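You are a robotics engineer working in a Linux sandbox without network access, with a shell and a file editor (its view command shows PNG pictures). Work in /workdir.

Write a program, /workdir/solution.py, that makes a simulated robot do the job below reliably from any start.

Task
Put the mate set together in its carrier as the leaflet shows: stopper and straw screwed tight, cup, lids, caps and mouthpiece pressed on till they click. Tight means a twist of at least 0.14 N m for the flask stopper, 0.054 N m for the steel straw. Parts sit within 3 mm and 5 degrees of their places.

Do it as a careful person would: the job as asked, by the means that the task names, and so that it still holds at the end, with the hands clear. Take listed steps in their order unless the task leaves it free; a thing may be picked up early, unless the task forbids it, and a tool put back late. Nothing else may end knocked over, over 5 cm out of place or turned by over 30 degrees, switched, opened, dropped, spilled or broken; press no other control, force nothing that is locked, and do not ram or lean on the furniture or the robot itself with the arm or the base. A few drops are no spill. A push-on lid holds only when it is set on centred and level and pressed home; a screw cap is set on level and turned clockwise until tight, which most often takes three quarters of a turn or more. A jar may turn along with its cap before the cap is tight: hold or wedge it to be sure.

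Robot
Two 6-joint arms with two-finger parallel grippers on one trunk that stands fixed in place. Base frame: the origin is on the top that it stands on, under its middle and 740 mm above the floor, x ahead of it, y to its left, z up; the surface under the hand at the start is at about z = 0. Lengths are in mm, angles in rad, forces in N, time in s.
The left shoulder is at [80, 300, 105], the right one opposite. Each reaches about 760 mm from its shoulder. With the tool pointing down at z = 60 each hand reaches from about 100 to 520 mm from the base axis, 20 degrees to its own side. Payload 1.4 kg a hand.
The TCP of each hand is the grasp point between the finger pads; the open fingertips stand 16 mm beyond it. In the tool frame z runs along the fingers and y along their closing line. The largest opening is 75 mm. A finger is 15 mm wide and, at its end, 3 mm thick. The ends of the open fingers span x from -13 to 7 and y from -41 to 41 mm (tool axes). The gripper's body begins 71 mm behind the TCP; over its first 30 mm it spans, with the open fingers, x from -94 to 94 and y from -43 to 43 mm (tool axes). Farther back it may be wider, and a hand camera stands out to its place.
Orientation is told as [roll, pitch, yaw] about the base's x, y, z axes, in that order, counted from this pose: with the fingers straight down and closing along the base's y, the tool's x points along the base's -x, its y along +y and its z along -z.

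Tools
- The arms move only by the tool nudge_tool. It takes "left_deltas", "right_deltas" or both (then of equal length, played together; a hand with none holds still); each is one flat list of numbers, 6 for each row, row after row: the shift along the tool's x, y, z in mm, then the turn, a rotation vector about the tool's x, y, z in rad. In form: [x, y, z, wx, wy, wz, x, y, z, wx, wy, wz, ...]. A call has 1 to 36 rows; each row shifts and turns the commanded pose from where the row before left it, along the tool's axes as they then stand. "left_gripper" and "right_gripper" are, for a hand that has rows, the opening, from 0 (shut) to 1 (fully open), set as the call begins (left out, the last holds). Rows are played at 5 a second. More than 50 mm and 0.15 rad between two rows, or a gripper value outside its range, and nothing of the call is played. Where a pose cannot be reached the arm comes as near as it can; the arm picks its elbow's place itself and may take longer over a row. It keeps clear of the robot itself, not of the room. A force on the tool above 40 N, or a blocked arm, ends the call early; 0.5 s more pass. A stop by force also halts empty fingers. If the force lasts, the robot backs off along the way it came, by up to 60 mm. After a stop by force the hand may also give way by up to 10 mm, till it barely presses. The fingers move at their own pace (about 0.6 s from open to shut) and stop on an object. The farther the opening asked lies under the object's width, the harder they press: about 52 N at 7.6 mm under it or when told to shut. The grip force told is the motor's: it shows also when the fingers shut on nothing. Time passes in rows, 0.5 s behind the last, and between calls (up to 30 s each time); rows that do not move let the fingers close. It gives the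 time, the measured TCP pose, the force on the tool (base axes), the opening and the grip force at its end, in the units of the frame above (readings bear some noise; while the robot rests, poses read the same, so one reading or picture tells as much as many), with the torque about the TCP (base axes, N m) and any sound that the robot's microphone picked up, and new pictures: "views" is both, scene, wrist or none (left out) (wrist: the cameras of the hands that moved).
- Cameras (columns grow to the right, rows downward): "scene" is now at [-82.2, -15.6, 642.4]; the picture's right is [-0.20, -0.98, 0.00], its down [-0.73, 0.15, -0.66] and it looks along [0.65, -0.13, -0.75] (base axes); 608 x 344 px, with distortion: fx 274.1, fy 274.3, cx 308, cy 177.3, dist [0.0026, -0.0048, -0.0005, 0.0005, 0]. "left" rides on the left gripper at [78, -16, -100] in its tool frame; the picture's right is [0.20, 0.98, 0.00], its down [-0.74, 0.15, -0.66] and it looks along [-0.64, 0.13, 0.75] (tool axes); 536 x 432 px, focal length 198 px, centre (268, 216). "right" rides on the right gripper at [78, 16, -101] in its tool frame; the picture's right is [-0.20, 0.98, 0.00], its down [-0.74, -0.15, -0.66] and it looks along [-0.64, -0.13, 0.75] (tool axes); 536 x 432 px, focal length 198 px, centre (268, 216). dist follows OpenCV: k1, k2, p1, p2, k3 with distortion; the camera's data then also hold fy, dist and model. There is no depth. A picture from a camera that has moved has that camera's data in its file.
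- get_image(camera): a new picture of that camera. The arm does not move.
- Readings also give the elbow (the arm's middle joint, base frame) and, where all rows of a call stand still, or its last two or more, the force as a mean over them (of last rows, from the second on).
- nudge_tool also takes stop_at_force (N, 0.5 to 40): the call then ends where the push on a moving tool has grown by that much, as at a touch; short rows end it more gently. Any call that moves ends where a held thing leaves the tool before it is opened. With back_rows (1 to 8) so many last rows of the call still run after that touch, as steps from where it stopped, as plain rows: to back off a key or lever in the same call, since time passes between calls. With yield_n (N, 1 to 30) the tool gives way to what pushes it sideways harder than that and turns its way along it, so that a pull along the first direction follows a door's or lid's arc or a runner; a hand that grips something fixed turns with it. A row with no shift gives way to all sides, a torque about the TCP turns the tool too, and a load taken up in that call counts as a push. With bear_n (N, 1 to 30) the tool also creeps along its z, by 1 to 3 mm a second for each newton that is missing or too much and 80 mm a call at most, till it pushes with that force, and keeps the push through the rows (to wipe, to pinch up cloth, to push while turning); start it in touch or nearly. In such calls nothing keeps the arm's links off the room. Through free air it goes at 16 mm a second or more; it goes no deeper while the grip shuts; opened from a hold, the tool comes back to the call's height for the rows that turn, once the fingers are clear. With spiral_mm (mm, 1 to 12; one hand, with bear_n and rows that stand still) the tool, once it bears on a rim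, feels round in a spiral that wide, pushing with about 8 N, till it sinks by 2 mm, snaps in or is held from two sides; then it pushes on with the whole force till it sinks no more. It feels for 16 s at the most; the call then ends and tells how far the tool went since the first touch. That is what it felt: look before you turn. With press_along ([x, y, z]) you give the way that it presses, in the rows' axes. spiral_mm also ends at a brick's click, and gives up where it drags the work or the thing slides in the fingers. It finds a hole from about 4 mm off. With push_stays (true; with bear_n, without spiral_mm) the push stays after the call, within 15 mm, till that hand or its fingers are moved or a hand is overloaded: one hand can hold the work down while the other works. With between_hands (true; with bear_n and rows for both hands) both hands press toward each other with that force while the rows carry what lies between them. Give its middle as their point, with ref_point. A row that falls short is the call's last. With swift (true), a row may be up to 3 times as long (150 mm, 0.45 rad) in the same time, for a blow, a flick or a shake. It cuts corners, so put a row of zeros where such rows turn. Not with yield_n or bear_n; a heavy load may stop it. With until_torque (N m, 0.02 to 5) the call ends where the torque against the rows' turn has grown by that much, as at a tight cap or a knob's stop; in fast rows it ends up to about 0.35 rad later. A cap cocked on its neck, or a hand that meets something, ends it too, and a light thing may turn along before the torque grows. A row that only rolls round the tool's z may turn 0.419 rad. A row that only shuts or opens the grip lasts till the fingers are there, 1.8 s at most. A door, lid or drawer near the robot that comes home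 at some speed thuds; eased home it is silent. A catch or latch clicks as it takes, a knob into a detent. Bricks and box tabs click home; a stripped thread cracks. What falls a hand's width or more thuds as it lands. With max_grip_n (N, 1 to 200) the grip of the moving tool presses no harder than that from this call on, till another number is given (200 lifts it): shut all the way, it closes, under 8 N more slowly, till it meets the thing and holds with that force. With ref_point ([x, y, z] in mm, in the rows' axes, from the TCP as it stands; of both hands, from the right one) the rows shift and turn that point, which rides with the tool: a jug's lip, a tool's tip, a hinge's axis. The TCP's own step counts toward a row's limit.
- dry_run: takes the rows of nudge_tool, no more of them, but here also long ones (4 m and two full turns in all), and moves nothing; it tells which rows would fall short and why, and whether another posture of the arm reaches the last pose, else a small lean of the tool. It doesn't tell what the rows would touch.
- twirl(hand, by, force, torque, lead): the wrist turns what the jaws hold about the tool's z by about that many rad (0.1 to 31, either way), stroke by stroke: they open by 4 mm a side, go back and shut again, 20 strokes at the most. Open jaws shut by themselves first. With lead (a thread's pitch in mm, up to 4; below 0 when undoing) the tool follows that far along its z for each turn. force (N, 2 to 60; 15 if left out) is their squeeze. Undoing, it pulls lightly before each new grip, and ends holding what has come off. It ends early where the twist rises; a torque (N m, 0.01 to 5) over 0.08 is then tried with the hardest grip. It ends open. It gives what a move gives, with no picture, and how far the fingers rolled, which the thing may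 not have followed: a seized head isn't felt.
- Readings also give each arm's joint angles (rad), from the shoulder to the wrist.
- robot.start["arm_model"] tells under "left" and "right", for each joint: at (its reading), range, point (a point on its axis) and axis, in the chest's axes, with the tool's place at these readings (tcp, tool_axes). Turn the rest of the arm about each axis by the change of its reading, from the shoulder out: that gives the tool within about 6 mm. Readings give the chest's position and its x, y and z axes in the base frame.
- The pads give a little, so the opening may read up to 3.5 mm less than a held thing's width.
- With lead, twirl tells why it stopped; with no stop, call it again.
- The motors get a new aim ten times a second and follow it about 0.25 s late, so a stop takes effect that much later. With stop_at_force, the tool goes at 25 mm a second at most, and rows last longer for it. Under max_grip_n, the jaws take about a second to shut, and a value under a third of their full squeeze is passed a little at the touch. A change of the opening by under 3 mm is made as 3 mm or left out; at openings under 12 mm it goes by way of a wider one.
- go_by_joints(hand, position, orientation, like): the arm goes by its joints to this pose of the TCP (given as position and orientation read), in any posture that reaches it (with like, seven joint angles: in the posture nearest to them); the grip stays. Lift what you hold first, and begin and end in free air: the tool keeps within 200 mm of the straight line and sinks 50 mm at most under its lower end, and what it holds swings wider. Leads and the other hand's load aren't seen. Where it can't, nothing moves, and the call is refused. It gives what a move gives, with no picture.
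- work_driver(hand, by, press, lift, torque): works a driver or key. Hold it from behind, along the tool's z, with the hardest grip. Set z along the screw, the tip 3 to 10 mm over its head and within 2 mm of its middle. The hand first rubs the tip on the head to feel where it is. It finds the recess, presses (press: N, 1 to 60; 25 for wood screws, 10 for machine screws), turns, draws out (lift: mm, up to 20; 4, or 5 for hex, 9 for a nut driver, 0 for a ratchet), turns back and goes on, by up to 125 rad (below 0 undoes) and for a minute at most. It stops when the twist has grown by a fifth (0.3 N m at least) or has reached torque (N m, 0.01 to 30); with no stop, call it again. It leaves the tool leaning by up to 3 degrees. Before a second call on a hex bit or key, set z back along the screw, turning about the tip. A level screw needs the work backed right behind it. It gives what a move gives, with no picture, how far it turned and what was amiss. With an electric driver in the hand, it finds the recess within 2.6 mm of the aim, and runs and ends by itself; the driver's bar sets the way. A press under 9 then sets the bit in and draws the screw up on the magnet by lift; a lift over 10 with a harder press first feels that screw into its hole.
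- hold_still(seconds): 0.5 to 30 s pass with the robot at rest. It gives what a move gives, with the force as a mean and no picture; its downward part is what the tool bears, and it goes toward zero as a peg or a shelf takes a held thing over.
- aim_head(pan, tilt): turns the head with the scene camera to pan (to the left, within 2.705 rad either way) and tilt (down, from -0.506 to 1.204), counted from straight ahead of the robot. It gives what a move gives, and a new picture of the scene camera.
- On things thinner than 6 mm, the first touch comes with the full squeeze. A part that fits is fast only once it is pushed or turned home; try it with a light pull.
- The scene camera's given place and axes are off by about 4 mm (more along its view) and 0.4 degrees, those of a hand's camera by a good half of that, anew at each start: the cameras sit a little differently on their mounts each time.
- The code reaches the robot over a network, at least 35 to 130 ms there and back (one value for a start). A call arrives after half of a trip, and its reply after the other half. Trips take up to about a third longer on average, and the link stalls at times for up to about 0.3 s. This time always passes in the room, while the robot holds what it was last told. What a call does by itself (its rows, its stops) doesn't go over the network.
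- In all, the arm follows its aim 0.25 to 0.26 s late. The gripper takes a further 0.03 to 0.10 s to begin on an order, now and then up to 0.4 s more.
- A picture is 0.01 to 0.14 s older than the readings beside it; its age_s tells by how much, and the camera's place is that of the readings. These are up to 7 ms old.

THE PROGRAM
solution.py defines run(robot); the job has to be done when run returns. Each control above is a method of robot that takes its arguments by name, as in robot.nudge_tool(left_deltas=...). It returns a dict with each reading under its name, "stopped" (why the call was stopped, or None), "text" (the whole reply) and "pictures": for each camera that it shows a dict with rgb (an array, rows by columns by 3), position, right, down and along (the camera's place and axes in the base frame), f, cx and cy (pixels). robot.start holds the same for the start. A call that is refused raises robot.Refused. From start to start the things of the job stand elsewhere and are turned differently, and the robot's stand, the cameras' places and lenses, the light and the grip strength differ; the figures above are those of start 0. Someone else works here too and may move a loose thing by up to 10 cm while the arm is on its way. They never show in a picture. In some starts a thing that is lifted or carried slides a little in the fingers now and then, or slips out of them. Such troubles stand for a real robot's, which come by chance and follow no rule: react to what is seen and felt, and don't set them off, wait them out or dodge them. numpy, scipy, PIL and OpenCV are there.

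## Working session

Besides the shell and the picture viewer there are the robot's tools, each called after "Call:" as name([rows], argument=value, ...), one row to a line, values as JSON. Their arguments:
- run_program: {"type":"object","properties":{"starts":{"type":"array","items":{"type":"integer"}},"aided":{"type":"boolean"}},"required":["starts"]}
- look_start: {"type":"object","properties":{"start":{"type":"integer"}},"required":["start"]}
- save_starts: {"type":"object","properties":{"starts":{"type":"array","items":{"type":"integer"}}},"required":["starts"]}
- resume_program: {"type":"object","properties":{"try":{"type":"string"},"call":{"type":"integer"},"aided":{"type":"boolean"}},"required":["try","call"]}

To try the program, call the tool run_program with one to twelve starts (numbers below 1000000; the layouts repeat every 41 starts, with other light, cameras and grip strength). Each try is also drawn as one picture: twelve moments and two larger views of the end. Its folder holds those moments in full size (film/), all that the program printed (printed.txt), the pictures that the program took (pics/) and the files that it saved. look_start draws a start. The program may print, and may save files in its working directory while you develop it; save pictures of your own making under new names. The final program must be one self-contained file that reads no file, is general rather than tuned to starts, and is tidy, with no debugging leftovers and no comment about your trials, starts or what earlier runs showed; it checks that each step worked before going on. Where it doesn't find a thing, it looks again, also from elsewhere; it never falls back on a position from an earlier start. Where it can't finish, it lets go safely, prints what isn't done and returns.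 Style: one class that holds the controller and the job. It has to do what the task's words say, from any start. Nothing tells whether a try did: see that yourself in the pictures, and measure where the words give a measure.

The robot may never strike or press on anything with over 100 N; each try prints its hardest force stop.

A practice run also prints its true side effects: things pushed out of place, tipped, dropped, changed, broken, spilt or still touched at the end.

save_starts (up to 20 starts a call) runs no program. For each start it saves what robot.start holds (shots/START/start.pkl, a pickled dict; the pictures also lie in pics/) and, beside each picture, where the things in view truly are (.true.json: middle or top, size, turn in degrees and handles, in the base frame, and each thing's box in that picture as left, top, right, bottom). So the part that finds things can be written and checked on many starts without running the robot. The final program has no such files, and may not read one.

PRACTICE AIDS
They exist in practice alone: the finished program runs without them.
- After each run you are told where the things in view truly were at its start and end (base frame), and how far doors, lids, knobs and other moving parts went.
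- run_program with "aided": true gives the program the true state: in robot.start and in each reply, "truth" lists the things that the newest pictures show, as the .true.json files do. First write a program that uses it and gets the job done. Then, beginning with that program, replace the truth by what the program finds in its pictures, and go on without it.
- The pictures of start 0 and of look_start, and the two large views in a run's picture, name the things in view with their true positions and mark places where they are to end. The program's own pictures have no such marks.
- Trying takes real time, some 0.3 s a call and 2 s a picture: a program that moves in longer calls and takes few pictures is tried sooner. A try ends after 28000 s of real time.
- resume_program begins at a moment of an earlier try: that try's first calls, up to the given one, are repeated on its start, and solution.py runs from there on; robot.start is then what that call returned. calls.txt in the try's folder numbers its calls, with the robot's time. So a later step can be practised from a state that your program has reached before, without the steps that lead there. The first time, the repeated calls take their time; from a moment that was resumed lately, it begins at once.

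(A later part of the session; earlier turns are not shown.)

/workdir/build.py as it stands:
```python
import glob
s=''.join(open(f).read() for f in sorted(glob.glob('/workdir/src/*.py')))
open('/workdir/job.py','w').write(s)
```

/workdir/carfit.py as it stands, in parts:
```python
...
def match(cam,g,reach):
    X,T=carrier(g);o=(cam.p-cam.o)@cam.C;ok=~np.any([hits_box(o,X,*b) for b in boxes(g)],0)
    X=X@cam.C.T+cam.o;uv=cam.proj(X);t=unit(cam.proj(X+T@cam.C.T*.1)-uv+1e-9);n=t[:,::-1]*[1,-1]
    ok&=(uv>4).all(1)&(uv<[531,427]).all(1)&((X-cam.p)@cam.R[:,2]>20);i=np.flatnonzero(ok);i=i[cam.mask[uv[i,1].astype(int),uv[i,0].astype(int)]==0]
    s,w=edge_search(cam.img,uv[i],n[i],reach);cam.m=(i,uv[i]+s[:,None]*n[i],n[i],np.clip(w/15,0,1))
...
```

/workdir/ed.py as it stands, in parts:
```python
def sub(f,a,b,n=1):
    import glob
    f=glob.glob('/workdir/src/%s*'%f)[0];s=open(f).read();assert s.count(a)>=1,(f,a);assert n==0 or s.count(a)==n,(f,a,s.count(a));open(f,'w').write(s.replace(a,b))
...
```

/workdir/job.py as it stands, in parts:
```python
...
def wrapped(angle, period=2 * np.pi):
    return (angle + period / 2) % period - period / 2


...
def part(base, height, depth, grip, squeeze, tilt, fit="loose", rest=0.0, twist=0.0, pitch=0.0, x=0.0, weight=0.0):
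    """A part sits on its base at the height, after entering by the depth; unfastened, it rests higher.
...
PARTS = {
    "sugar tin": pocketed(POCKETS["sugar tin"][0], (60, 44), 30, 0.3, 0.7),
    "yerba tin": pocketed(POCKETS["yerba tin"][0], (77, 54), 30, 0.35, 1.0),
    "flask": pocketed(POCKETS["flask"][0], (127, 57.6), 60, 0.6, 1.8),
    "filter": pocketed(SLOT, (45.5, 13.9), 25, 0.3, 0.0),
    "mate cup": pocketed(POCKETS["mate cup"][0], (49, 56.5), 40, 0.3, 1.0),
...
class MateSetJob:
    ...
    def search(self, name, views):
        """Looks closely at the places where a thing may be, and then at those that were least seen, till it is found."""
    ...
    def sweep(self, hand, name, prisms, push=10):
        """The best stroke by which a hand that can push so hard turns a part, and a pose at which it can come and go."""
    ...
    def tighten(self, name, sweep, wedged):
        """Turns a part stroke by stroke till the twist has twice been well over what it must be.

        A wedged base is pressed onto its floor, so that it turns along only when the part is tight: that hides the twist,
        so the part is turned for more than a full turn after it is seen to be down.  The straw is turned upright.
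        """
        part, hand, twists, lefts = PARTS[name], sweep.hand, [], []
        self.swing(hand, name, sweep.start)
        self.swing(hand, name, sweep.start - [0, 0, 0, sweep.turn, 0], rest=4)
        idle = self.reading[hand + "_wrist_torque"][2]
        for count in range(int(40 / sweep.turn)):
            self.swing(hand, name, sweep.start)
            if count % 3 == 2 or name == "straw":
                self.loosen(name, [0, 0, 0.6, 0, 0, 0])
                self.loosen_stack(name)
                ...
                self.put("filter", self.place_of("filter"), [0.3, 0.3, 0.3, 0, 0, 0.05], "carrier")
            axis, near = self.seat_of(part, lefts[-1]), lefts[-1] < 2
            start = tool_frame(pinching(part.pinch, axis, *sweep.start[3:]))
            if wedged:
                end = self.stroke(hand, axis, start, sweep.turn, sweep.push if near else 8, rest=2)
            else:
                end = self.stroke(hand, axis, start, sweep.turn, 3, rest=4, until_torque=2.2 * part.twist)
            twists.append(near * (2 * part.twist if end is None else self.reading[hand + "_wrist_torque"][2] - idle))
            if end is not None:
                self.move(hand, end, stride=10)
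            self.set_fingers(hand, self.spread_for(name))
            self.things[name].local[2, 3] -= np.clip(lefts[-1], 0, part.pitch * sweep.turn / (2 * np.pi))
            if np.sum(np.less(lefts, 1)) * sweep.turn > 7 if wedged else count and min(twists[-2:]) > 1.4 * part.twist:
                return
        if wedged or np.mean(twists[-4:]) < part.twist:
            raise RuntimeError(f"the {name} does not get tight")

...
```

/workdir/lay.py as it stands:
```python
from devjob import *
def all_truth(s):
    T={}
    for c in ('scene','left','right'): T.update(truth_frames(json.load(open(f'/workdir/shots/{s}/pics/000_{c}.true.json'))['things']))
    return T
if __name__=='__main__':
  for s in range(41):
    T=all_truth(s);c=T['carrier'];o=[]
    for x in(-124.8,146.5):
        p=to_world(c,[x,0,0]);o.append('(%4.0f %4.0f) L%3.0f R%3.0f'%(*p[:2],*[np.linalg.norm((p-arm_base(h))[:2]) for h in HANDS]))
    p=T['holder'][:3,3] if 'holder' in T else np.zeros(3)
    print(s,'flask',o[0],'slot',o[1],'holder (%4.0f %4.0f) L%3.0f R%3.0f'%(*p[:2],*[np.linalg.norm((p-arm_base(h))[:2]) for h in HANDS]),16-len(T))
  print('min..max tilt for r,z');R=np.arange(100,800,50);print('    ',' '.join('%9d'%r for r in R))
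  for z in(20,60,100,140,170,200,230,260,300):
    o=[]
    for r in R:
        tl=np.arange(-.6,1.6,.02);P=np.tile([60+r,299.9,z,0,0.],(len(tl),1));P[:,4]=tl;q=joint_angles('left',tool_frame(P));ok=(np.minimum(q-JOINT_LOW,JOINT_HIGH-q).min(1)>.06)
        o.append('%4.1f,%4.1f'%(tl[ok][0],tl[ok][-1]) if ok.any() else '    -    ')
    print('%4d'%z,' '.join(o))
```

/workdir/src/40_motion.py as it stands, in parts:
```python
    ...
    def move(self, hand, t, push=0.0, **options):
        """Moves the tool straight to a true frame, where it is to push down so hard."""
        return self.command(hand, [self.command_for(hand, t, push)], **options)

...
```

```bash
cd /workdir && cat > /tmp/t.py <<'E'
import re,glob,pickle,sys,ast
import numpy as np
for d in sorted(glob.glob('runs/03[4-8]_start*')+glob.glob('runs/04*')):
    try: L=open(d+'/log.txt').read()
    except: continue
    m=re.findall(r'ASSEMBLE straw.*?straw DONE[^\n]*',L,re.S)
    if not m: continue
    S=m[-1];S=S[S.rfind('straw delivered'):]
    R={int(l.split()[0]):l for l in open(d+'/replies.txt')}
    out=[];prev=''
    for l in S.splitlines():
        k=re.match(r'\s*(\d+) stroke ([\d.]+) push \d+ F\[.*?\] T\[(.*?)\]',l)
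        if k:
            tz=float(k.group(3).split()[2]);out.append(('S' if '!!' in prev else '')+'%d'%round(tz*100));turn=k.group(2)
        prev=l
    print(d[5:].replace('_start',':'),turn,' '.join(out),'|',re.search(r'off \[(.*?)\]',S.splitlines()[-1]).group(1).split()[2])
E
python /tmp/t.py; grep -m2 '!!.*torque\|!!.*twist' runs/040_start115/log.txt | cut -c1-250
```

```text
034:60 2.0 8 6 2 6 0 2 4 4 1 14 S-2 | -0.
034:64 2.0 6 5 4 7 5 3 2 3 7 2 S-3 S0 | -0.
034:77 1.8 9 3 4 0 -1 3 2 3 3 1 10 S-4 | -0.1
035:50 1.8 3 7 7 2 2 2 2 3 3 4 S-6 S-4 | -0.5
035:54 2.0 2 5 4 2 2 2 8 3 2 6 S-1 S-3 | -0.3
035:65 2.0 6 4 5 4 6 6 7 3 4 12 S-6 | -0.5
035:71 2.0 3 6 8 1 5 0 4 4 4 12 S-1 | -0.4
035:78 2.0 2 6 6 5 8 1 1 4 1 10 S-1 | -0.3
035:94 2.0 -2 3 5 6 5 6 3 6 5 10 S-2 | -0.4
036:86 2.0 6 4 3 4 3 3 2 0 3 11 S-4 | -0.5
036:88 2.0 3 2 1 4 6 5 2 5 1 12 S4 S-2 | -1.
036:89 2.0 3 3 1 3 3 4 2 1 3 S9 S-7 | -0.
036:93 2.0 6 4 5 3 4 4 3 4 1 5 S-1 S0 | -0.3
036:96 2.0 8 1 2 3 7 6 4 4 2 S-8 S-5 | -1.
036:97 2.0 3 3 0 3 4 4 1 4 4 8 S-3 S-2 | -1.1
036:98 2.0 4 1 3 0 4 5 5 4 3 11 S0 | -0.1
036:99 2.0 5 1 3 11 0 2 6 3 4 20 S0 | -0.3
038:102 2.0 5 -1 8 6 1 3 4 7 5 S2 S0 | -0.2
038:103 2.0 5 6 3 0 5 5 5 5 2 9 S-2 | 0.2
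038:104 2.0 3 4 3 4 5 4 5 2 5 9 S-7 S-2 | -0.
038:107 2.0 7 3 5 5 7 4 4 3 3 1 S1 S2 | -0.1
038:108 2.0 7 5 4 5 5 6 8 2 0 9 S1 S0 | -0.2
038:109 2.0 2 -1 1 4 6 6 1 4 6 11 S0 | 0.1
038:110 2.0 6 7 5 4 2 4 1 5 7 13 S1 | -0.2
038:111 2.0 2 8 4 6 3 2 8 5 6 4 S-3 S5 | -0.3
040:115 2.0 7 6 5 4 5 4 4 1 3 3 S-1 S3 | -0.3
    441 !! stopped in row 9 (left hand): the torque grew by the amount asked; the commanded pose is now the measured one
    447 !! stopped in row 12 (left hand): the torque grew by the amount asked; the commanded pose is now the measured one
```

```bash
cd /workdir && cat > /tmp/t.py <<'E'
import re,glob,pickle,sys,ast
import numpy as np
for d in sorted(glob.glob('runs/03[4-8]_start*')+glob.glob('runs/04*')):
    try: L=open(d+'/log.txt').read()
    except: continue
    m=re.findall(r'ASSEMBLE stopper.*?stopper DONE[^\n]*',L,re.S)
    if not m: continue
    S=m[-1];S=S[S.rfind('stopper delivered'):]
    out=[];prev='';P=set()
    for l in S.splitlines():
        k=re.match(r'\s*(\d+) stroke ([\d.]+) push (\d+) F\[.*?\] T\[(.*?)\]',l)
        if k:
            tz=float(k.group(4).split()[2]);out.append(('S%s:'%re.search(r'row (\d+)',prev).group(1) if '!!' in prev else '')+'%d'%round(tz*100));turn=k.group(2);P.add(k.group(3))
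        prev=l
    print(d[5:].replace('_start',':'),turn,'p'+max(P,key=int),len(out),' '.join(out[-11:]),'|',re.search(r'dz (\S+)',S.splitlines()[-1]).group(1))
E
python /tmp/t.py; grep -h -i -E "crack|strip" runs/*/log.txt | head -3
```

```text
034:53 0.6 p24 33 4 8 6 9 11 9 S16:-5 S12:-11 S11:-4 S14:-9 S3:0 | 0.8
034:60 0.8 p3 26 4 4 4 6 7 3 5 3 15 S4:-19 S3:-26 | -0.2
034:64 1.2 p3 18 7 6 11 3 8 7 4 2 15 S5:-18 S3:-8 | -0.2
034:77 1.6 p3 14 6 2 4 3 1 1 1 -1 3 S5:-18 S3:-19 | -0.2
035:50 1.4 p3 16 6 6 2 5 1 7 6 5 7 S5:-9 S2:-21 | -0.2
035:54 1.2 p3 18 3 6 3 3 4 3 7 7 10 S5:-9 S2:-27 | -0.2
035:65 1.6 p3 14 4 8 5 7 8 10 5 3 13 S4:-17 S3:-27 | -0.2
035:71 0.8 p3 25 2 4 7 4 2 4 2 2 2 S7:-11 S3:-26 | -0.2
035:78 0.8 p3 26 5 8 6 7 11 4 7 12 18 S4:-10 S3:-30 | -0.2
035:94 0.6 p24 42 12 17 32 31 35 32 26 26 29 31 35 | -0.2
036:86 1.6 p3 14 6 5 4 7 9 9 9 4 8 S6:-11 S3:-23 | -0.2
036:88 1.6 p3 17 11 4 9 7 11 9 12 14 S4:-21 S3:-28 S3:-9 | -0.2
036:89 1.2 p3 18 0 8 8 4 1 6 6 7 4 S7:-15 S3:-32 | -0.2
036:93 1.6 p3 14 8 5 8 12 9 10 4 6 6 S7:-15 S2:-20 | -0.2
036:96 1.6 p3 14 1 4 3 5 2 3 5 3 16 S4:-9 S3:-23 | -0.2
036:97 1.4 p3 16 3 8 9 9 8 8 7 12 15 S6:-26 S3:-21 | -0.2
036:98 1.2 p3 18 4 2 2 0 2 3 7 3 9 S7:-6 S3:-18 | -0.2
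036:99 1.2 p3 18 6 4 6 6 11 6 6 10 7 S8:-11 S3:-26 | -0.2
038:102 1.0 p3 20 4 1 7 7 5 5 4 1 5 S12:-2 S3:2 | -0.2
038:103 1.6 p3 14 4 4 5 5 11 3 2 4 3 S7:0 S3:-4 | -0.2
038:104 1.2 p3 17 2 8 11 6 7 6 7 5 10 24 S3:-6 | -0.2
038:107 1.6 p3 14 9 5 6 2 7 5 9 5 6 S6:-1 S3:1 | -0.2
038:108 1.2 p3 18 9 9 6 10 7 9 13 7 6 S7:-4 S3:1 | -0.2
038:109 1.6 p3 14 5 8 8 10 7 7 8 5 9 S6:-2 S2:-8 | -0.2
038:110 1.0 p3 21 3 3 4 0 5 0 3 2 15 S3:-2 S3:0 | -0.2
038:111 1.6 p3 14 5 3 4 -3 3 3 0 4 4 S6:0 S2:-1 | -0.2
```

```bash
cd /workdir && python - <<'E'
from ed import *
sub('60','''        """Turns a part stroke by stroke till the twist has twice been well over what it must be.
''','''        """Turns a part stroke by stroke till a twist well over what it must be has stopped three strokes of four.
''')
sub('60',"part, hand, twists, lefts = PARTS[name], sweep.hand, [], []","part, hand, twists, lefts, stops = PARTS[name], sweep.hand, [], [], []")
sub('60','''            if end is not None:
                self.move(hand, end, stride=10)
''','''            stops.append(near and end is None)
            if end is not None:
                self.move(hand, end, stride=10)
''')
sub('60',"if wedged else count and min(twists[-2:]) > 1.4 * part.twist:","if wedged else sum(stops[-4:]) > 2:")
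E
python build.py; grep -n -A6 "until_torque" mock.py | head -30; python mock.py 3 12 | cut -c1-160; python -c "import black" 2>&1 | tail -1; which ruff yapf autopep8 pycodestyle pyflakes; cat ed.py; for f in src/*.py; do awk -v f=$f 'length>120{n++} END{print f, n}' $f; done
```

```text
20:        if 'until_torque' in k: r['stopped']='torque'
21-        return r
22-    def aim_head(s,**k): s.n+=1;return s.r
23-    hold_still=aim_head
24-    def go_by_joints(s,**k): s.n+=1;s.r=dict(s.r,stopped=None);return s.r
25-class Blind(MateSetJob):
26-    drop={}
3 The mate set is put together.
    sti:R5/13 yti:L2/11 ffl:L6/14 ffi:R3/13 mcu:L3/14 sst:R4/13 (r2.0) sst:R6/13 (l1.6h) yli:R4/13 gli:L2/10 scu:L6/8 mmo:R4/13 yca:R2/14 gca:R4/13 266 2618 cal
12 The mate set is put together.
    yca:R2/14> sti:R3/13 yti:L7/12 ffl:R5/10 ffi:R3/13 mcu:R3/14 sst:R5/12 (r2.0) sst:L5/14> sst:R7/12 (l0.4W24) yli:L8/9 gli:L7/10 scu:L5/14> scu:R7/-3 mmo:R6/
ModuleNotFoundError: No module named 'black'
def sub(f,a,b,n=1):
    import glob
    f=glob.glob('/workdir/src/%s*'%f)[0];s=open(f).read();assert s.count(a)>=1,(f,a);assert n==0 or s.count(a)==n,(f,a,s.count(a));open(f,'w').write(s.replace(a,b))
def method(f,name,new):
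    """replaces a whole method"""
    import glob,re
    f=glob.glob('/workdir/src/%s*'%f)[0];s=open(f).read()
    m=re.search(r'^    def %s\(.*?(?=^    def |^    # ---|^def |\Z)'%name,s,re.S|re.M);assert m,name
    old=m.group(0);tail=old[len(old.rstrip('\n')):]
    open(f,'w').write(s[:m.start()]+(new.strip('\n')+tail if new.strip() else '')+s[m.end():])
src/10_geometry.py 4
src/20_shapes.py 23
src/22_parts.py 6
src/25_pictures.py 6
src/30_state.py 2
src/40_motion.py 10
src/50_seeing.py 29
src/55_plans.py 19
src/60_handling.py 12
src/80_job.py 3which: no ruff in (/usr/local/sbin:/usr/local/bin:/usr/sbin:/usr/bin:/sbin:/bin)
which: no yapf in (/usr/local/sbin:/usr/local/bin:/usr/sbin:/usr/bin:/sbin:/bin)
which: no autopep8 in (/usr/local/sbin:/usr/local/bin:/usr/sbin:/usr/bin:/sbin:/bin)
which: no pycodestyle in (/usr/local/sbin:/usr/local/bin:/usr/sbin:/usr/bin:/sbin:/bin)
which: no pyflakes in (/usr/local/sbin:/usr/local/bin:/usr/sbin:/usr/bin:/sbin:/bin)
```

```bash
cd /workdir && rm -rf src_ctx15b && cp -r src src_ctx15b && cp job.py job_prestyle.py && cat > wrap.py <<'E'
"""wraps long lines of src/*.py inside brackets; prints those it cannot"""
import glob,tokenize,io,ast
W=120
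files=sorted(glob.glob('src/*.py'));texts=[open(f).read() for f in files];src='\0'.join(texts)
def whole(s): return s.replace('\0','')
before=ast.dump(ast.parse(whole(src)));skip=set();done=[]
while True:
    lines=src.split('\n');toks=list(tokenize.generate_tokens(io.StringIO(whole(src)).readline))
    long=[i for i,l in enumerate(lines) if len(whole(l))>W and l not in skip]
    if not long: break
    i=long[0];line=lines[i];stack=[];C=[];prev=None
    for t in toks:
        if t.start[0]>i+1: break
        if t.start[0]==i+1 and stack and prev and prev.start[0]==i+1 and t.type not in(tokenize.NL,tokenize.NEWLINE):
            kind={'for':0,'if':1,'else':1,'or':2,'and':3,'+':5,'-':5,'|':5,'&':5,'@':7,'*':7,'/':7}.get(t.string)
            if kind is not None and (line[t.start[1]-1]!=' ' or (kind>4 and line[t.end[1]]!=' ')): kind=None
            if prev.string==',': kind=1.5 if not stack[-1][2] else 9
            if kind is not None:
                col=stack[-1][0]
                if t.start[1]-1<=W and col+len(line)-t.start[1]<=W and col<76 and t.start[1]>col+12 and len(line)-t.start[1]>8:
                    C.append((len(stack)*10+kind,abs(t.start[1]-100),t.start[1],col))
        if t.string in('(','[','{') and t.type==tokenize.OP:
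            rest=whole(lines[t.start[0]-1])[t.end[1]:].strip()
            stack.append([t.end[1] if rest else len(lines[t.start[0]])-len(lines[t.start[0]].lstrip()),t.start[0],False])
        elif t.string in(')',']','}') and t.type==tokenize.OP: stack.pop()
        elif stack and t.string in('for','lambda'): stack[-1][2]=True
        prev=t
    C=[c for c in C if c[0]<28]
    if not C: skip.add(line);continue
    _,_,p,col=min(C);lines[i:i+1]=[line[:p].rstrip(),' '*col+line[p:]];done.append('\n'.join(lines[i:i+2]));src='\n'.join(lines)
assert ast.dump(ast.parse(whole(src)))==before
for f,t in zip(files,src.split('\0')): open(f,'w').write(t)
open('/tmp/wrapped.txt','w').write('\n'.join(done));print(len(done),'wrapped')
for f in files:
    for l in open(f):
        if len(l)>W+1: print(f[4:6],l.rstrip())
E
python wrap.py
```

```text
88 wrapped
20          (22.4, 155.8, "steel"), (22.4, 182.8, "steel"), (20.4, 184.7, "steel"), (17, 184.7, "mirror"), (17, 150, "any"), (0, 150)],
20         [(0, 0, "olive"), (23.7, 0, "olive"), (23.8, 24, "olive"), (26.9, 36, "olive"), (28.3, 48, "olive"), (28.2, 60, "olive"),
20          (26.2, 75.4, "steel"), (26.5, 85.4, "steel"), (24.5, 87.4, "steel"), (21.3, 87.4, "mirror"), (21.3, 30, "any"), (0, 30)],
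20         [(0, 0, "black"), (15.3, 0, "black"), (15.3, 13, "black"), (18.7, 13, "black"), (18.7, 26.5, "black"), (17.5, 30, "black"),
20         [(0, 38, "steel"), (6.95, 38, "steel"), (6.95, 50.8, "steel"), (6.1, 51.6, "steel"), (4.05, 51.6, "black"), (4.05, 42, "any"), (0, 42)],
20         [(0, 0, "steel"), (3.95, 0, "steel"), (3.95, 65.3, "brass"), (7.2, 68.8, "brass"), (7.2, 86.9, "brass"), (3.95, 89.9, "steel"),
20          (3.95, 111.7, "brass"), (5.9, 111.7, "brass"), (5.9, 114.8, "brass"), (3.95, 114.8, "steel"), (3.95, 126.5, "steel"),
22     """A grip round a point of a part's axis, square to it or askew; the fingers close to the width, or by the give less."""
22     """A guess at how a held part has slipped: down by a share of its height over the pads, and round their closing line.
22     """For rows of holds: the merits of going from each to each, and the lean by which the part then misses its posture."""
30         """Allows for the part at the bottom of a stack having shifted or leaned in the carrier; with the straw on it leans far."""
40         """Comes down to a true frame, each time from the same side, till the joints' lag is known at a point of the tool."""
40         The gaps of fingers and load count in full, the others less the caution.  A joint near its end counts like a gap,
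50         """Fits the things in a view, the plainest first; where hardly any fits, the arm may be off its estimate instead."""
50         allowed = (gaps > 0.8 * min(form.radius, 25)) & (grid[..., 0] > 65) & (np.hypot(grid[..., 0] - 60, np.abs(grid[..., 1]) - 300) < 730)
50                 cv2.fillConvexPoly(mask, cv2.convexHull(pixels(view, ahead).clip(-9999, 9999).round().astype(np.int32)), value)
50         """Searches the views for things, of those that are alike the plainest first; gives those that it newly placed."""
50         """Looks closely at the places where a thing may be, and then at those that were least seen, till it is found."""
50         """Turns the estimate of a flat thing, which looks alike from many sides, to the yaw that suits the views best."""
55         yaws = bearing_of(t[:3, 2]) + pinch.skew + np.array([0, np.pi]) if lying(t) else bearing_of(t[:3, 3] - arm_base(hand)) + SWINGS
55         """The best stroke by which a hand that can push so hard turns a part, and a pose at which it can come and go."""
60         depth = PARTS[name].depth if parent == PARTS[name].base else {"straw": 22.0, "mouthpiece": 8.0}.get(name, 0.0) * (parent == "holder")
60         """Makes sure that the first of these hands still has a part, and sees how it has slid; tells whether it shows."""
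60         """Turns a part that stands in its thread till it is tight, the flask held by the other hand where that can reach."""
60         A wedged base is pressed onto its floor, so that it turns along only when the part is tight: that hides the twist,
80         """Tries an action up to three times, with the hands emptied after each setback; tells whether it went through."""
```

```bash
cd /workdir && cat /tmp/wrapped.txt | tr -d '\0'
```

```text
    return np.r_[finger, finger * [1, -1, 1, 1], PALM_BALLS, chain_of_balls([-10, 0, -132], lens, 9, 6),
                 [np.r_[lens, 22]]]
BODY_BALLS = np.concatenate([chain_of_balls([0, 0, 10], [0, 0, 60], 56, 2),
                             chain_of_balls([0, 0, 90], [-160, 0, 480], 28, 14)]
                            + [chain_of_balls([60, 300 * side, 20], [70, 300 * side, 125], 50, 4)
                               for side in HANDS.values()])
    obstacle for side in HANDS.values()
    for obstacle in (prism(60, 300 * side, 160, 74), prism(60, 300 * side, 30, 16, 38, 102))]
STUFFS = ("any", "steel", "mirror", "white", "black", "red", "green", "yellow", "blue", "olive",
          "brass", "teak", "pine", "edge", "speck")
    columns = [points, tangents, normals[0], inward[0], normals[1], inward[1], [STUFFS.index(s) for s in stuffs],
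               [marked]]
                samples.append(edge_samples(a + (b - a) * (np.arange(count)[:, None] + 0.5) / count,
                                            unit(b - a), normals,
                             for a, b, c in zip(outline, outline[1:], outline[2:])
                             if b[2] != "any" or min(a[0], c[0]) > 0]
    return SimpleNamespace(profile=profile, stuffs=[row[2] for row in outline[:-1]], blocks=blocks,
                           solids=solids, edges=edges,
                  (radius - 1, height - 0.2, "steel"), (bore + 0.7, height - 0.2, "steel"),
                  (bore, height - 1.2, "mirror"),
                  (bore, height - 20, "any"), (0, height - 20)],
                 probe=(colour, (0, 0, 22), (0.7 * radius,) * 2, radius))
    return shape([(0, 0, colour), (radius - 3.5, 0, colour), (radius - 3.5, 6, colour), (radius, 6, colour),
                  (radius, 16.1, colour),
                  (spout - 2.1, 40.2, "any"), (spout - 2.1, 25, "any"), (0, 25)],
                 probe=(colour, (0, 0, 16), (radius,) * 2, 0))
    return shape(socket(bore, 11, colour)
                 + [(radius, 0, colour), (radius, 15.3, colour), (radius - 1.5, 16.8, colour), (0, 16.8)],
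        marks += [edge_samples(np.linspace(a, b, 12)[1:-1], unit(b - a), [[1, 0, 0], [-1, 0, 0]],
                               [inward] * 2, ["steel"] * 2, False)
        blocks=[to_world(SHEET, corners([-210, 0, -2], [210, 295, 0]))], stuff="white", pitch=30,
        probe=("teak", (101, -73, 44), (95, 24), 0),
        marks=[patch_samples(frame([0, 49.8, 29.6]), 5.8, 12.8, ("black", "pine"), 3)],
        prisms=[prism(0, 0, 30, 0, 30, 75)]),
        socket(23, 45, "black")
        + [(29, 0, "black"), (29, 3.8, "steel"), (29, 48.2, "steel"), (26, 52.6, "mirror"), (0, 52.6)],
TOUR = np.array([[330, 200, 250, -0.6, 0.5], [330, 90, 250, -1.3, 0.55], [380, 260, 250, 0.35, 0.62],
                 [290, 480, 250, 0.55, 0.5]])
                samples.append(edge_samples(points, unit(line),
                                            [normal + 0.2 * unit(eye - points), normal - 0.2 * unit(eye - points)],
                found.append((abs(np.sin(2 * skew)) + 2 * abs(share - 0.5),
                              pinch_at(share * form.height, width, skew, width - 4)))
    return SimpleNamespace(base=base, seat=frame([x, 0, height]), depth=depth, pinch=pinch_at(*grip),
                           squeeze=squeeze, tilt=tilt,
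SLIPS = [slipped(0.0, 0.6, 0.008), slipped(0.08, 3, 0.012), slipped(0.16, 3, 0.08), slipped(0.18, 12, 0.012),
         slipped(0.28, 12, 0.2)] + [
    hue, vivid = (hue + 30) % 360 - 30, ramp(depth + 0.8 * value + 0.15 * clipped * ramp(clipped.mean(), 0.3, 0.7),
                                             1.02, 1.14)
        focal=np.array([picture["f"], picture.get("fy", picture["f"])]),
        centre=np.array([picture["cx"], picture["cy"]]) - 0.5,
    return np.concatenate(values).reshape(places.shape[:-1]
                                          + image.shape[2:]) / np.float32(255 if image.dtype == np.uint8 else 1)
                inside, outside = (sampled(odds[stuff], places[..., rows, :] + way * inset * trace.normal[rows])
                                   for way in (sign, -sign))
        score = weight * edge_scores(*blurred(view, trace, blur), trace, places,
                                     0.8 + blur).mean(1) - 0.5 * (tries ** 2).sum(1)
    pick = np.argmax(trust * (1 + sets_off) * np.exp(-0.5 * (offsets[2:-2, None] / reach) ** 2),
                     0), np.arange(len(trace.at))
        return [name] + [member for child, thing in self.things.items() if thing.parent == name
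                         for member in self.family(child)]
        position, orientation, angles = (self.reading[f"{hand}_{key}"]
                                         for key in ("position", "orientation", "joint angles"))
            self.take_reading(self.robot.go_by_joints(hand=hand, position=position, orientation=orientation,
                                                      like=angles))
            rows += [np.r_[Rotation.from_rotvec(-turn * k / count).apply(step[:3, 3]), turn] / count
                     for k in range(count)]
        return name and self.load_of(name, np.linalg.inv(self.where(hand)) @ self.where(name),
                                     upright(self.where(name)))
        centres, radii, girths = self.balls(hand, q, self.opening[hand] if opening is None
                                            else opening, self.present_load(hand))
        return [prism(x, y, z + 0.85 * r, 0.9 * r + g, foot=z - 0.85 * r)
                for (x, y, z), r, g in zip(centres, radii, girths)]
            way = self.route(hand, pose_of(self.where(hand)), goal, width, self.obstacles(hand),
                             self.present_load(hand))
        poses = np.c_[np.zeros((count, 3)), bearing + self.rng.uniform(-0.7, 0.7, count),
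                      self.rng.uniform(0, 1.4, count)]
        return SimpleNamespace(blocks=blocks, planes=[planes_of(block) - [0, 0, 0, 1.2] for block in blocks],
                               balls=np.concatenate(balls))
                weights = trust / (1 + ((offsets - rates @ change)
                                        / width) ** 2) ** 2 / 0.4 ** 2 / np.sqrt(1 + len(trust) / 15)
            return np.average([fit.support for fit in fits.values()] + [0.5],
                              weights=[fit.count for fit in fits.values()] + [30])
        names, before = names or sorted(set(self.things) - {without}, key=plainness,
                                        reverse=True), (self.mean, self.cov.copy(), set(self.missed))
        gaps = prism_gaps(np.dstack([grid, np.full(votes.shape, 5)]), 0, 0,
                          self.obstacles(without=self.family(name)) + FIXTURES, 50)
        rim, yaws = min(width, 25) + 6, np.arange(*YAWS.get(name, (0, np.pi)),
                                                  12 / length) if length > width else np.zeros(1)
            outside = np.linalg.norm(np.maximum(np.abs(cells @ spin(2, yaw)[:2, :2]) - sides + width, 0),
                                     axis=-1) - width
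            scores.append(cv2.filter2D(votes, -1, inner / inner.sum()
                                       - (0.7 if stuff != "edge" else 1.2) * outer / outer.sum()) * allowed)
        hulls += [(points, 0.0) for points in view.robot.blocks
                  + list(balls[..., :3] + balls[..., 3:] * CIRCLE @ view.lens[:3, :3].T)]
                 for vote, t in self.likely_places(name, form.probe, views, around, 3 if name == "carrier" else 7)
                 for yaw in yaws]
                            for part in ((-1, -0.5, 0, 0.5, 1) if form.radius > 50 else (0,))),
                           key=lambda pair: pair[0])
            score, t = max((self.best_shift(name, views, place @ standing(0, 0, yaw) @ rest, pitch, blur)
                            for yaw in yaws),
                        score, place = best_turned(place, np.arange(-1, 2) * fine * turn, fine * pitch / 2,
                                                   0.7 + 1.5 * fine)
                    best = max(frame(pitch * np.mgrid[-count:count + 1, -count:count + 1, :1].reshape(3, -1).T) @ best,
                               key=net_support)
        spread = [8, 8, 0.05, 0, 0,
                  6 / form.radius * bool(form.blocks)] if not lying(t) else [5, 5, 0.4, 0.015, 0.015, 6 / form.height]
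        frames = [t for _, t in self.candidates(name, views, around)
                  + self.fallen_candidates(name, views, around, 3)[:9]]
        for name in sorted(name for name in self.missed - self.fallen
                           if self.things[name].parent is None and upright(self.where(name))):
        loose = "holder" if name in STORED and (name not in self.things
                                                or self.things[name].parent == "holder") else name
                least = np.argmax(nearness @ (np.exp(-seen / 0.4)
                                              / (1 + sum(np.sum((TABLE - spot) ** 2, 1) for spot in last) / 250 ** 2)))
                for pose, lens in zip(*self.viewpoints(hand, target, self.obstacles(hand), 120,
                                                       180 + 1.5 * height, 0.4, 1.1)):
                            and not self.hidden(None, lens, target[None], self.missed | self.fallen | {name})[0]
                        and self.passes(hand, pose)):
        scores = [sum(self.best_shift(name, [view], t @ standing(0, 0, yaw), 0.4, 0.8)[0] for view in views)
                  for yaw in yaws]
        reply = self.take_reading(self.robot.nudge_tool(views="wrist",
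                                                        **{hand + "_deltas": [0.0] * 6 for hand in hands}))
        room = self.room(hand, tool_frame(poses + [0, 0, self.lift_of(name, t) + 3, 0, 0]),
                         self.spread_for(name), prisms, enough=14)
                       for z in (0, self.entry_of(name, part) + 5 if seated else LIFT)]
                      + [self.room_over(hand, name, t, poses, prisms)], 0)
                legs.append(SimpleNamespace(merit=table[a, b] / 4, hand=hand, pick=picks[tilt, a],
                                            place=places[tilt, b], goal=goal))
        return self.route(leg.hand, start, goal, self.pinch[name].width, self.parked_obstacles(leg.hand, [name]),
                          load, 200) is not None
        return [standing(*spot[:2], yaw) for spot in chosen
                for yaw in np.arange(0, np.pi, 0.8 if name == "filter" else 4)]
        direct = sorted((leg for hand in HANDS for leg in self.legs(hand, name, self.where(name))),
                        key=lambda leg: -leg.merit)
        for lean, slack in ((0, max(0.9 * tipping - 0.1, 0)), (FALLEN[name].leans[0], 0.15),
                            (np.pi, 0))[:2 if lying(self.where(name)) else 3]:
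            places, onward, options = {hand: self.holds(hand, name, frames, seated)
                                       for hand in HANDS}, np.full(len(frames), -99.0), []
                np.maximum.at(onward, places[hand][:, 7].astype(int),
                              pairings(places[hand], later[0][hand], later[1])[0].max(1, initial=-99))
                options += [(merits[a, b], hand, picks[hand][a], rows[b], miss[a, b])
                            for a, b in np.argwhere(merits > -50)]
                leg = SimpleNamespace(merit=merit, hand=hand, pick=pick[:5], place=place[:5], goal=PARTS[name]
                                      if seated else resting_place(None, seat))
            options += [(row[5] - 5 * doubt, hand, self.pinch[name], row[:5]) for hand in HANDS
                        for row in self.holds(hand, name, [t])]
                legs.append(SimpleNamespace(merit=merits[0, end], hand=hand, pick=pick, place=poses[0, end],
                                            goal=resting_place(None, seat)))
        low, high, over = (self.room(hand, tool_frame(poses + [0, 0, z, 0, 0]), self.spread_for(name),
                                     prisms, enough=10) > 3
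                merit = (min(turn, 1.6) + 0.2 * turn - 1.5 * abs(TILTS[tilt] - part.tilt)
                         - 0.1 * abs(SWINGS[last] - turn / 2)
        room = np.min([self.room(holder, tool_frame(poses) @ frame(-back * UP), WIDEST, prisms, enough=12)
                       for back in (0, 25, 55)], 0)
            ways = [(hand, self.raised(hand, sweep.entry, self.lift_of(name) + 3), self.spread_for(name),
                     self.parked_obstacles(hand, []))]
        return tool_frame(pinching(pinch, t, pose[3]
                                   + lying(t) * wrapped(bearing_of(t[:3, 2]) + pinch.skew - pose[3], np.pi), pose[4]))
        traces = [self.visible_trace(view, name, np.linalg.inv(self.lens(view)) @ self.where(name))
                  for view in self.views]
                shares = [fit.support * min(1.15 * fit.count / (count + 1), 1) if fit else 0
                          for fit, count in zip(fits, counts)]
            if self.room(hand, self.carrying_frame(name, leg, 8), self.pinch[name].width,
                         self.obstacles(without=[goal.base])) < 0:
        self.put(name, self.where(name) if t is None
                 else t, [0.8, 0.8, 1.5, 0.02, 0.02, 0.05 * (name == "filter")], base)
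                if "snap" in self.sounds or not self.move(hand, self.carrying_frame(name, leg, height),
                                                          push=push, stride=6):
        return self.stroke(hand, self.where(name), self.grasp_frame(name, pose + [0, 0, 0, turn, 0]),
                           turn, 0, **options)
        free = np.minimum(*(self.room(hand, frame(z * UP) @ arc, self.spread_for(name), prisms)
                            for z in (0, self.lift_of(name)))) > 3
            {"loose": self.set_down, "push": self.press,
             "screw": self.start_thread}[part.fit if leg.goal is part else "loose"](name, leg)
                self.move(hand, frame(-outline_of(name, self.where(name))[:, 2].min() * UP) @ self.where(hand),
                          stride=8, stop_at_force=8)
```

```bash
cd /workdir; wc -l src/*.py; cat build.py; cat ed.py; python wrap.py | cut -c1-150 | tail -40
```

```text
   252 src/10_geometry.py
   245 src/20_shapes.py
   115 src/22_parts.py
   186 src/25_pictures.py
   133 src/30_state.py
   247 src/40_motion.py
   462 src/50_seeing.py
   263 src/55_plans.py
   357 src/60_handling.py
   119 src/80_job.py
  2379 total
import glob
s=''.join(open(f).read() for f in sorted(glob.glob('/workdir/src/*.py')))
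open('/workdir/job.py','w').write(s)
def sub(f,a,b,n=1):
    import glob
    f=glob.glob('/workdir/src/%s*'%f)[0];s=open(f).read();assert s.count(a)>=1,(f,a);assert n==0 or s.count(a)==n,(f,a,s.count(a));open(f,'w').write(s.replace(a,b))
def method(f,name,new):
    """replaces a whole method"""
    import glob,re
    f=glob.glob('/workdir/src/%s*'%f)[0];s=open(f).read()
    m=re.search(r'^    def %s\(.*?(?=^    def |^    # ---|^def |\Z)'%name,s,re.S|re.M);assert m,name
    old=m.group(0);tail=old[len(old.rstrip('\n')):]
    open(f,'w').write(s[:m.start()]+(new.strip('\n')+tail if new.strip() else '')+s[m.end():])
0 wrapped
20          (22.4, 155.8, "steel"), (22.4, 182.8, "steel"), (20.4, 184.7, "steel"), (17, 184.7, "mirror"), (17, 150, "any"), (0, 150)],
20         [(0, 0, "olive"), (23.7, 0, "olive"), (23.8, 24, "olive"), (26.9, 36, "olive"), (28.3, 48, "olive"), (28.2, 60, "olive"),
20          (26.2, 75.4, "steel"), (26.5, 85.4, "steel"), (24.5, 87.4, "steel"), (21.3, 87.4, "mirror"), (21.3, 30, "any"), (0, 30)],
20         [(0, 0, "black"), (15.3, 0, "black"), (15.3, 13, "black"), (18.7, 13, "black"), (18.7, 26.5, "black"), (17.5, 30, "black"),
20         [(0, 38, "steel"), (6.95, 38, "steel"), (6.95, 50.8, "steel"), (6.1, 51.6, "steel"), (4.05, 51.6, "black"), (4.05, 42, "any"), (0, 42)],
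20         [(0, 0, "steel"), (3.95, 0, "steel"), (3.95, 65.3, "brass"), (7.2, 68.8, "brass"), (7.2, 86.9, "brass"), (3.95, 89.9, "steel"),
20          (3.95, 111.7, "brass"), (5.9, 111.7, "brass"), (5.9, 114.8, "brass"), (3.95, 114.8, "steel"), (3.95, 126.5, "steel"),
22     """A grip round a point of a part's axis, square to it or askew; the fingers close to the width, or by the give less."""
22     """A guess at how a held part has slipped: down by a share of its height over the pads, and round their closing line.
22     """For rows of holds: the merits of going from each to each, and the lean by which the part then misses its posture."""
30         """Allows for the part at the bottom of a stack having shifted or leaned in the carrier; with the straw on it leans far."""
40         """Comes down to a true frame, each time from the same side, till the joints' lag is known at a point of the tool."""
40         The gaps of fingers and load count in full, the others less the caution.  A joint near its end counts like a gap,
50         """Fits the things in a view, the plainest first; where hardly any fits, the arm may be off its estimate instead."""
50         allowed = (gaps > 0.8 * min(form.radius, 25)) & (grid[..., 0] > 65) & (np.hypot(grid[..., 0] - 60, np.abs(grid[..., 1]) - 300) < 730)
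50                 cv2.fillConvexPoly(mask, cv2.convexHull(pixels(view, ahead).clip(-9999, 9999).round().astype(np.int32)), value)
50         """Searches the views for things, of those that are alike the plainest first; gives those that it newly placed."""
50         """Looks closely at the places where a thing may be, and then at those that were least seen, till it is found."""
50         """Turns the estimate of a flat thing, which looks alike from many sides, to the yaw that suits the views best."""
55         yaws = bearing_of(t[:3, 2]) + pinch.skew + np.array([0, np.pi]) if lying(t) else bearing_of(t[:3, 3] - arm_base(hand)) + SWINGS
55         """The best stroke by which a hand that can push so hard turns a part, and a pose at which it can come and go."""
60         depth = PARTS[name].depth if parent == PARTS[name].base else {"straw": 22.0, "mouthpiece": 8.0}.get(name, 0.0) * (parent == "holder")
60         """Makes sure that the first of these hands still has a part, and sees how it has slid; tells whether it shows."""
60         """Turns a part that stands in its thread till it is tight, the flask held by the other hand where that can reach."""
60         A wedged base is pressed onto its floor, so that it turns along only when the part is tight: that hides the twist,
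80         """Tries an action up to three times, with the hands emptied after each setback; tells whether it went through."""
```

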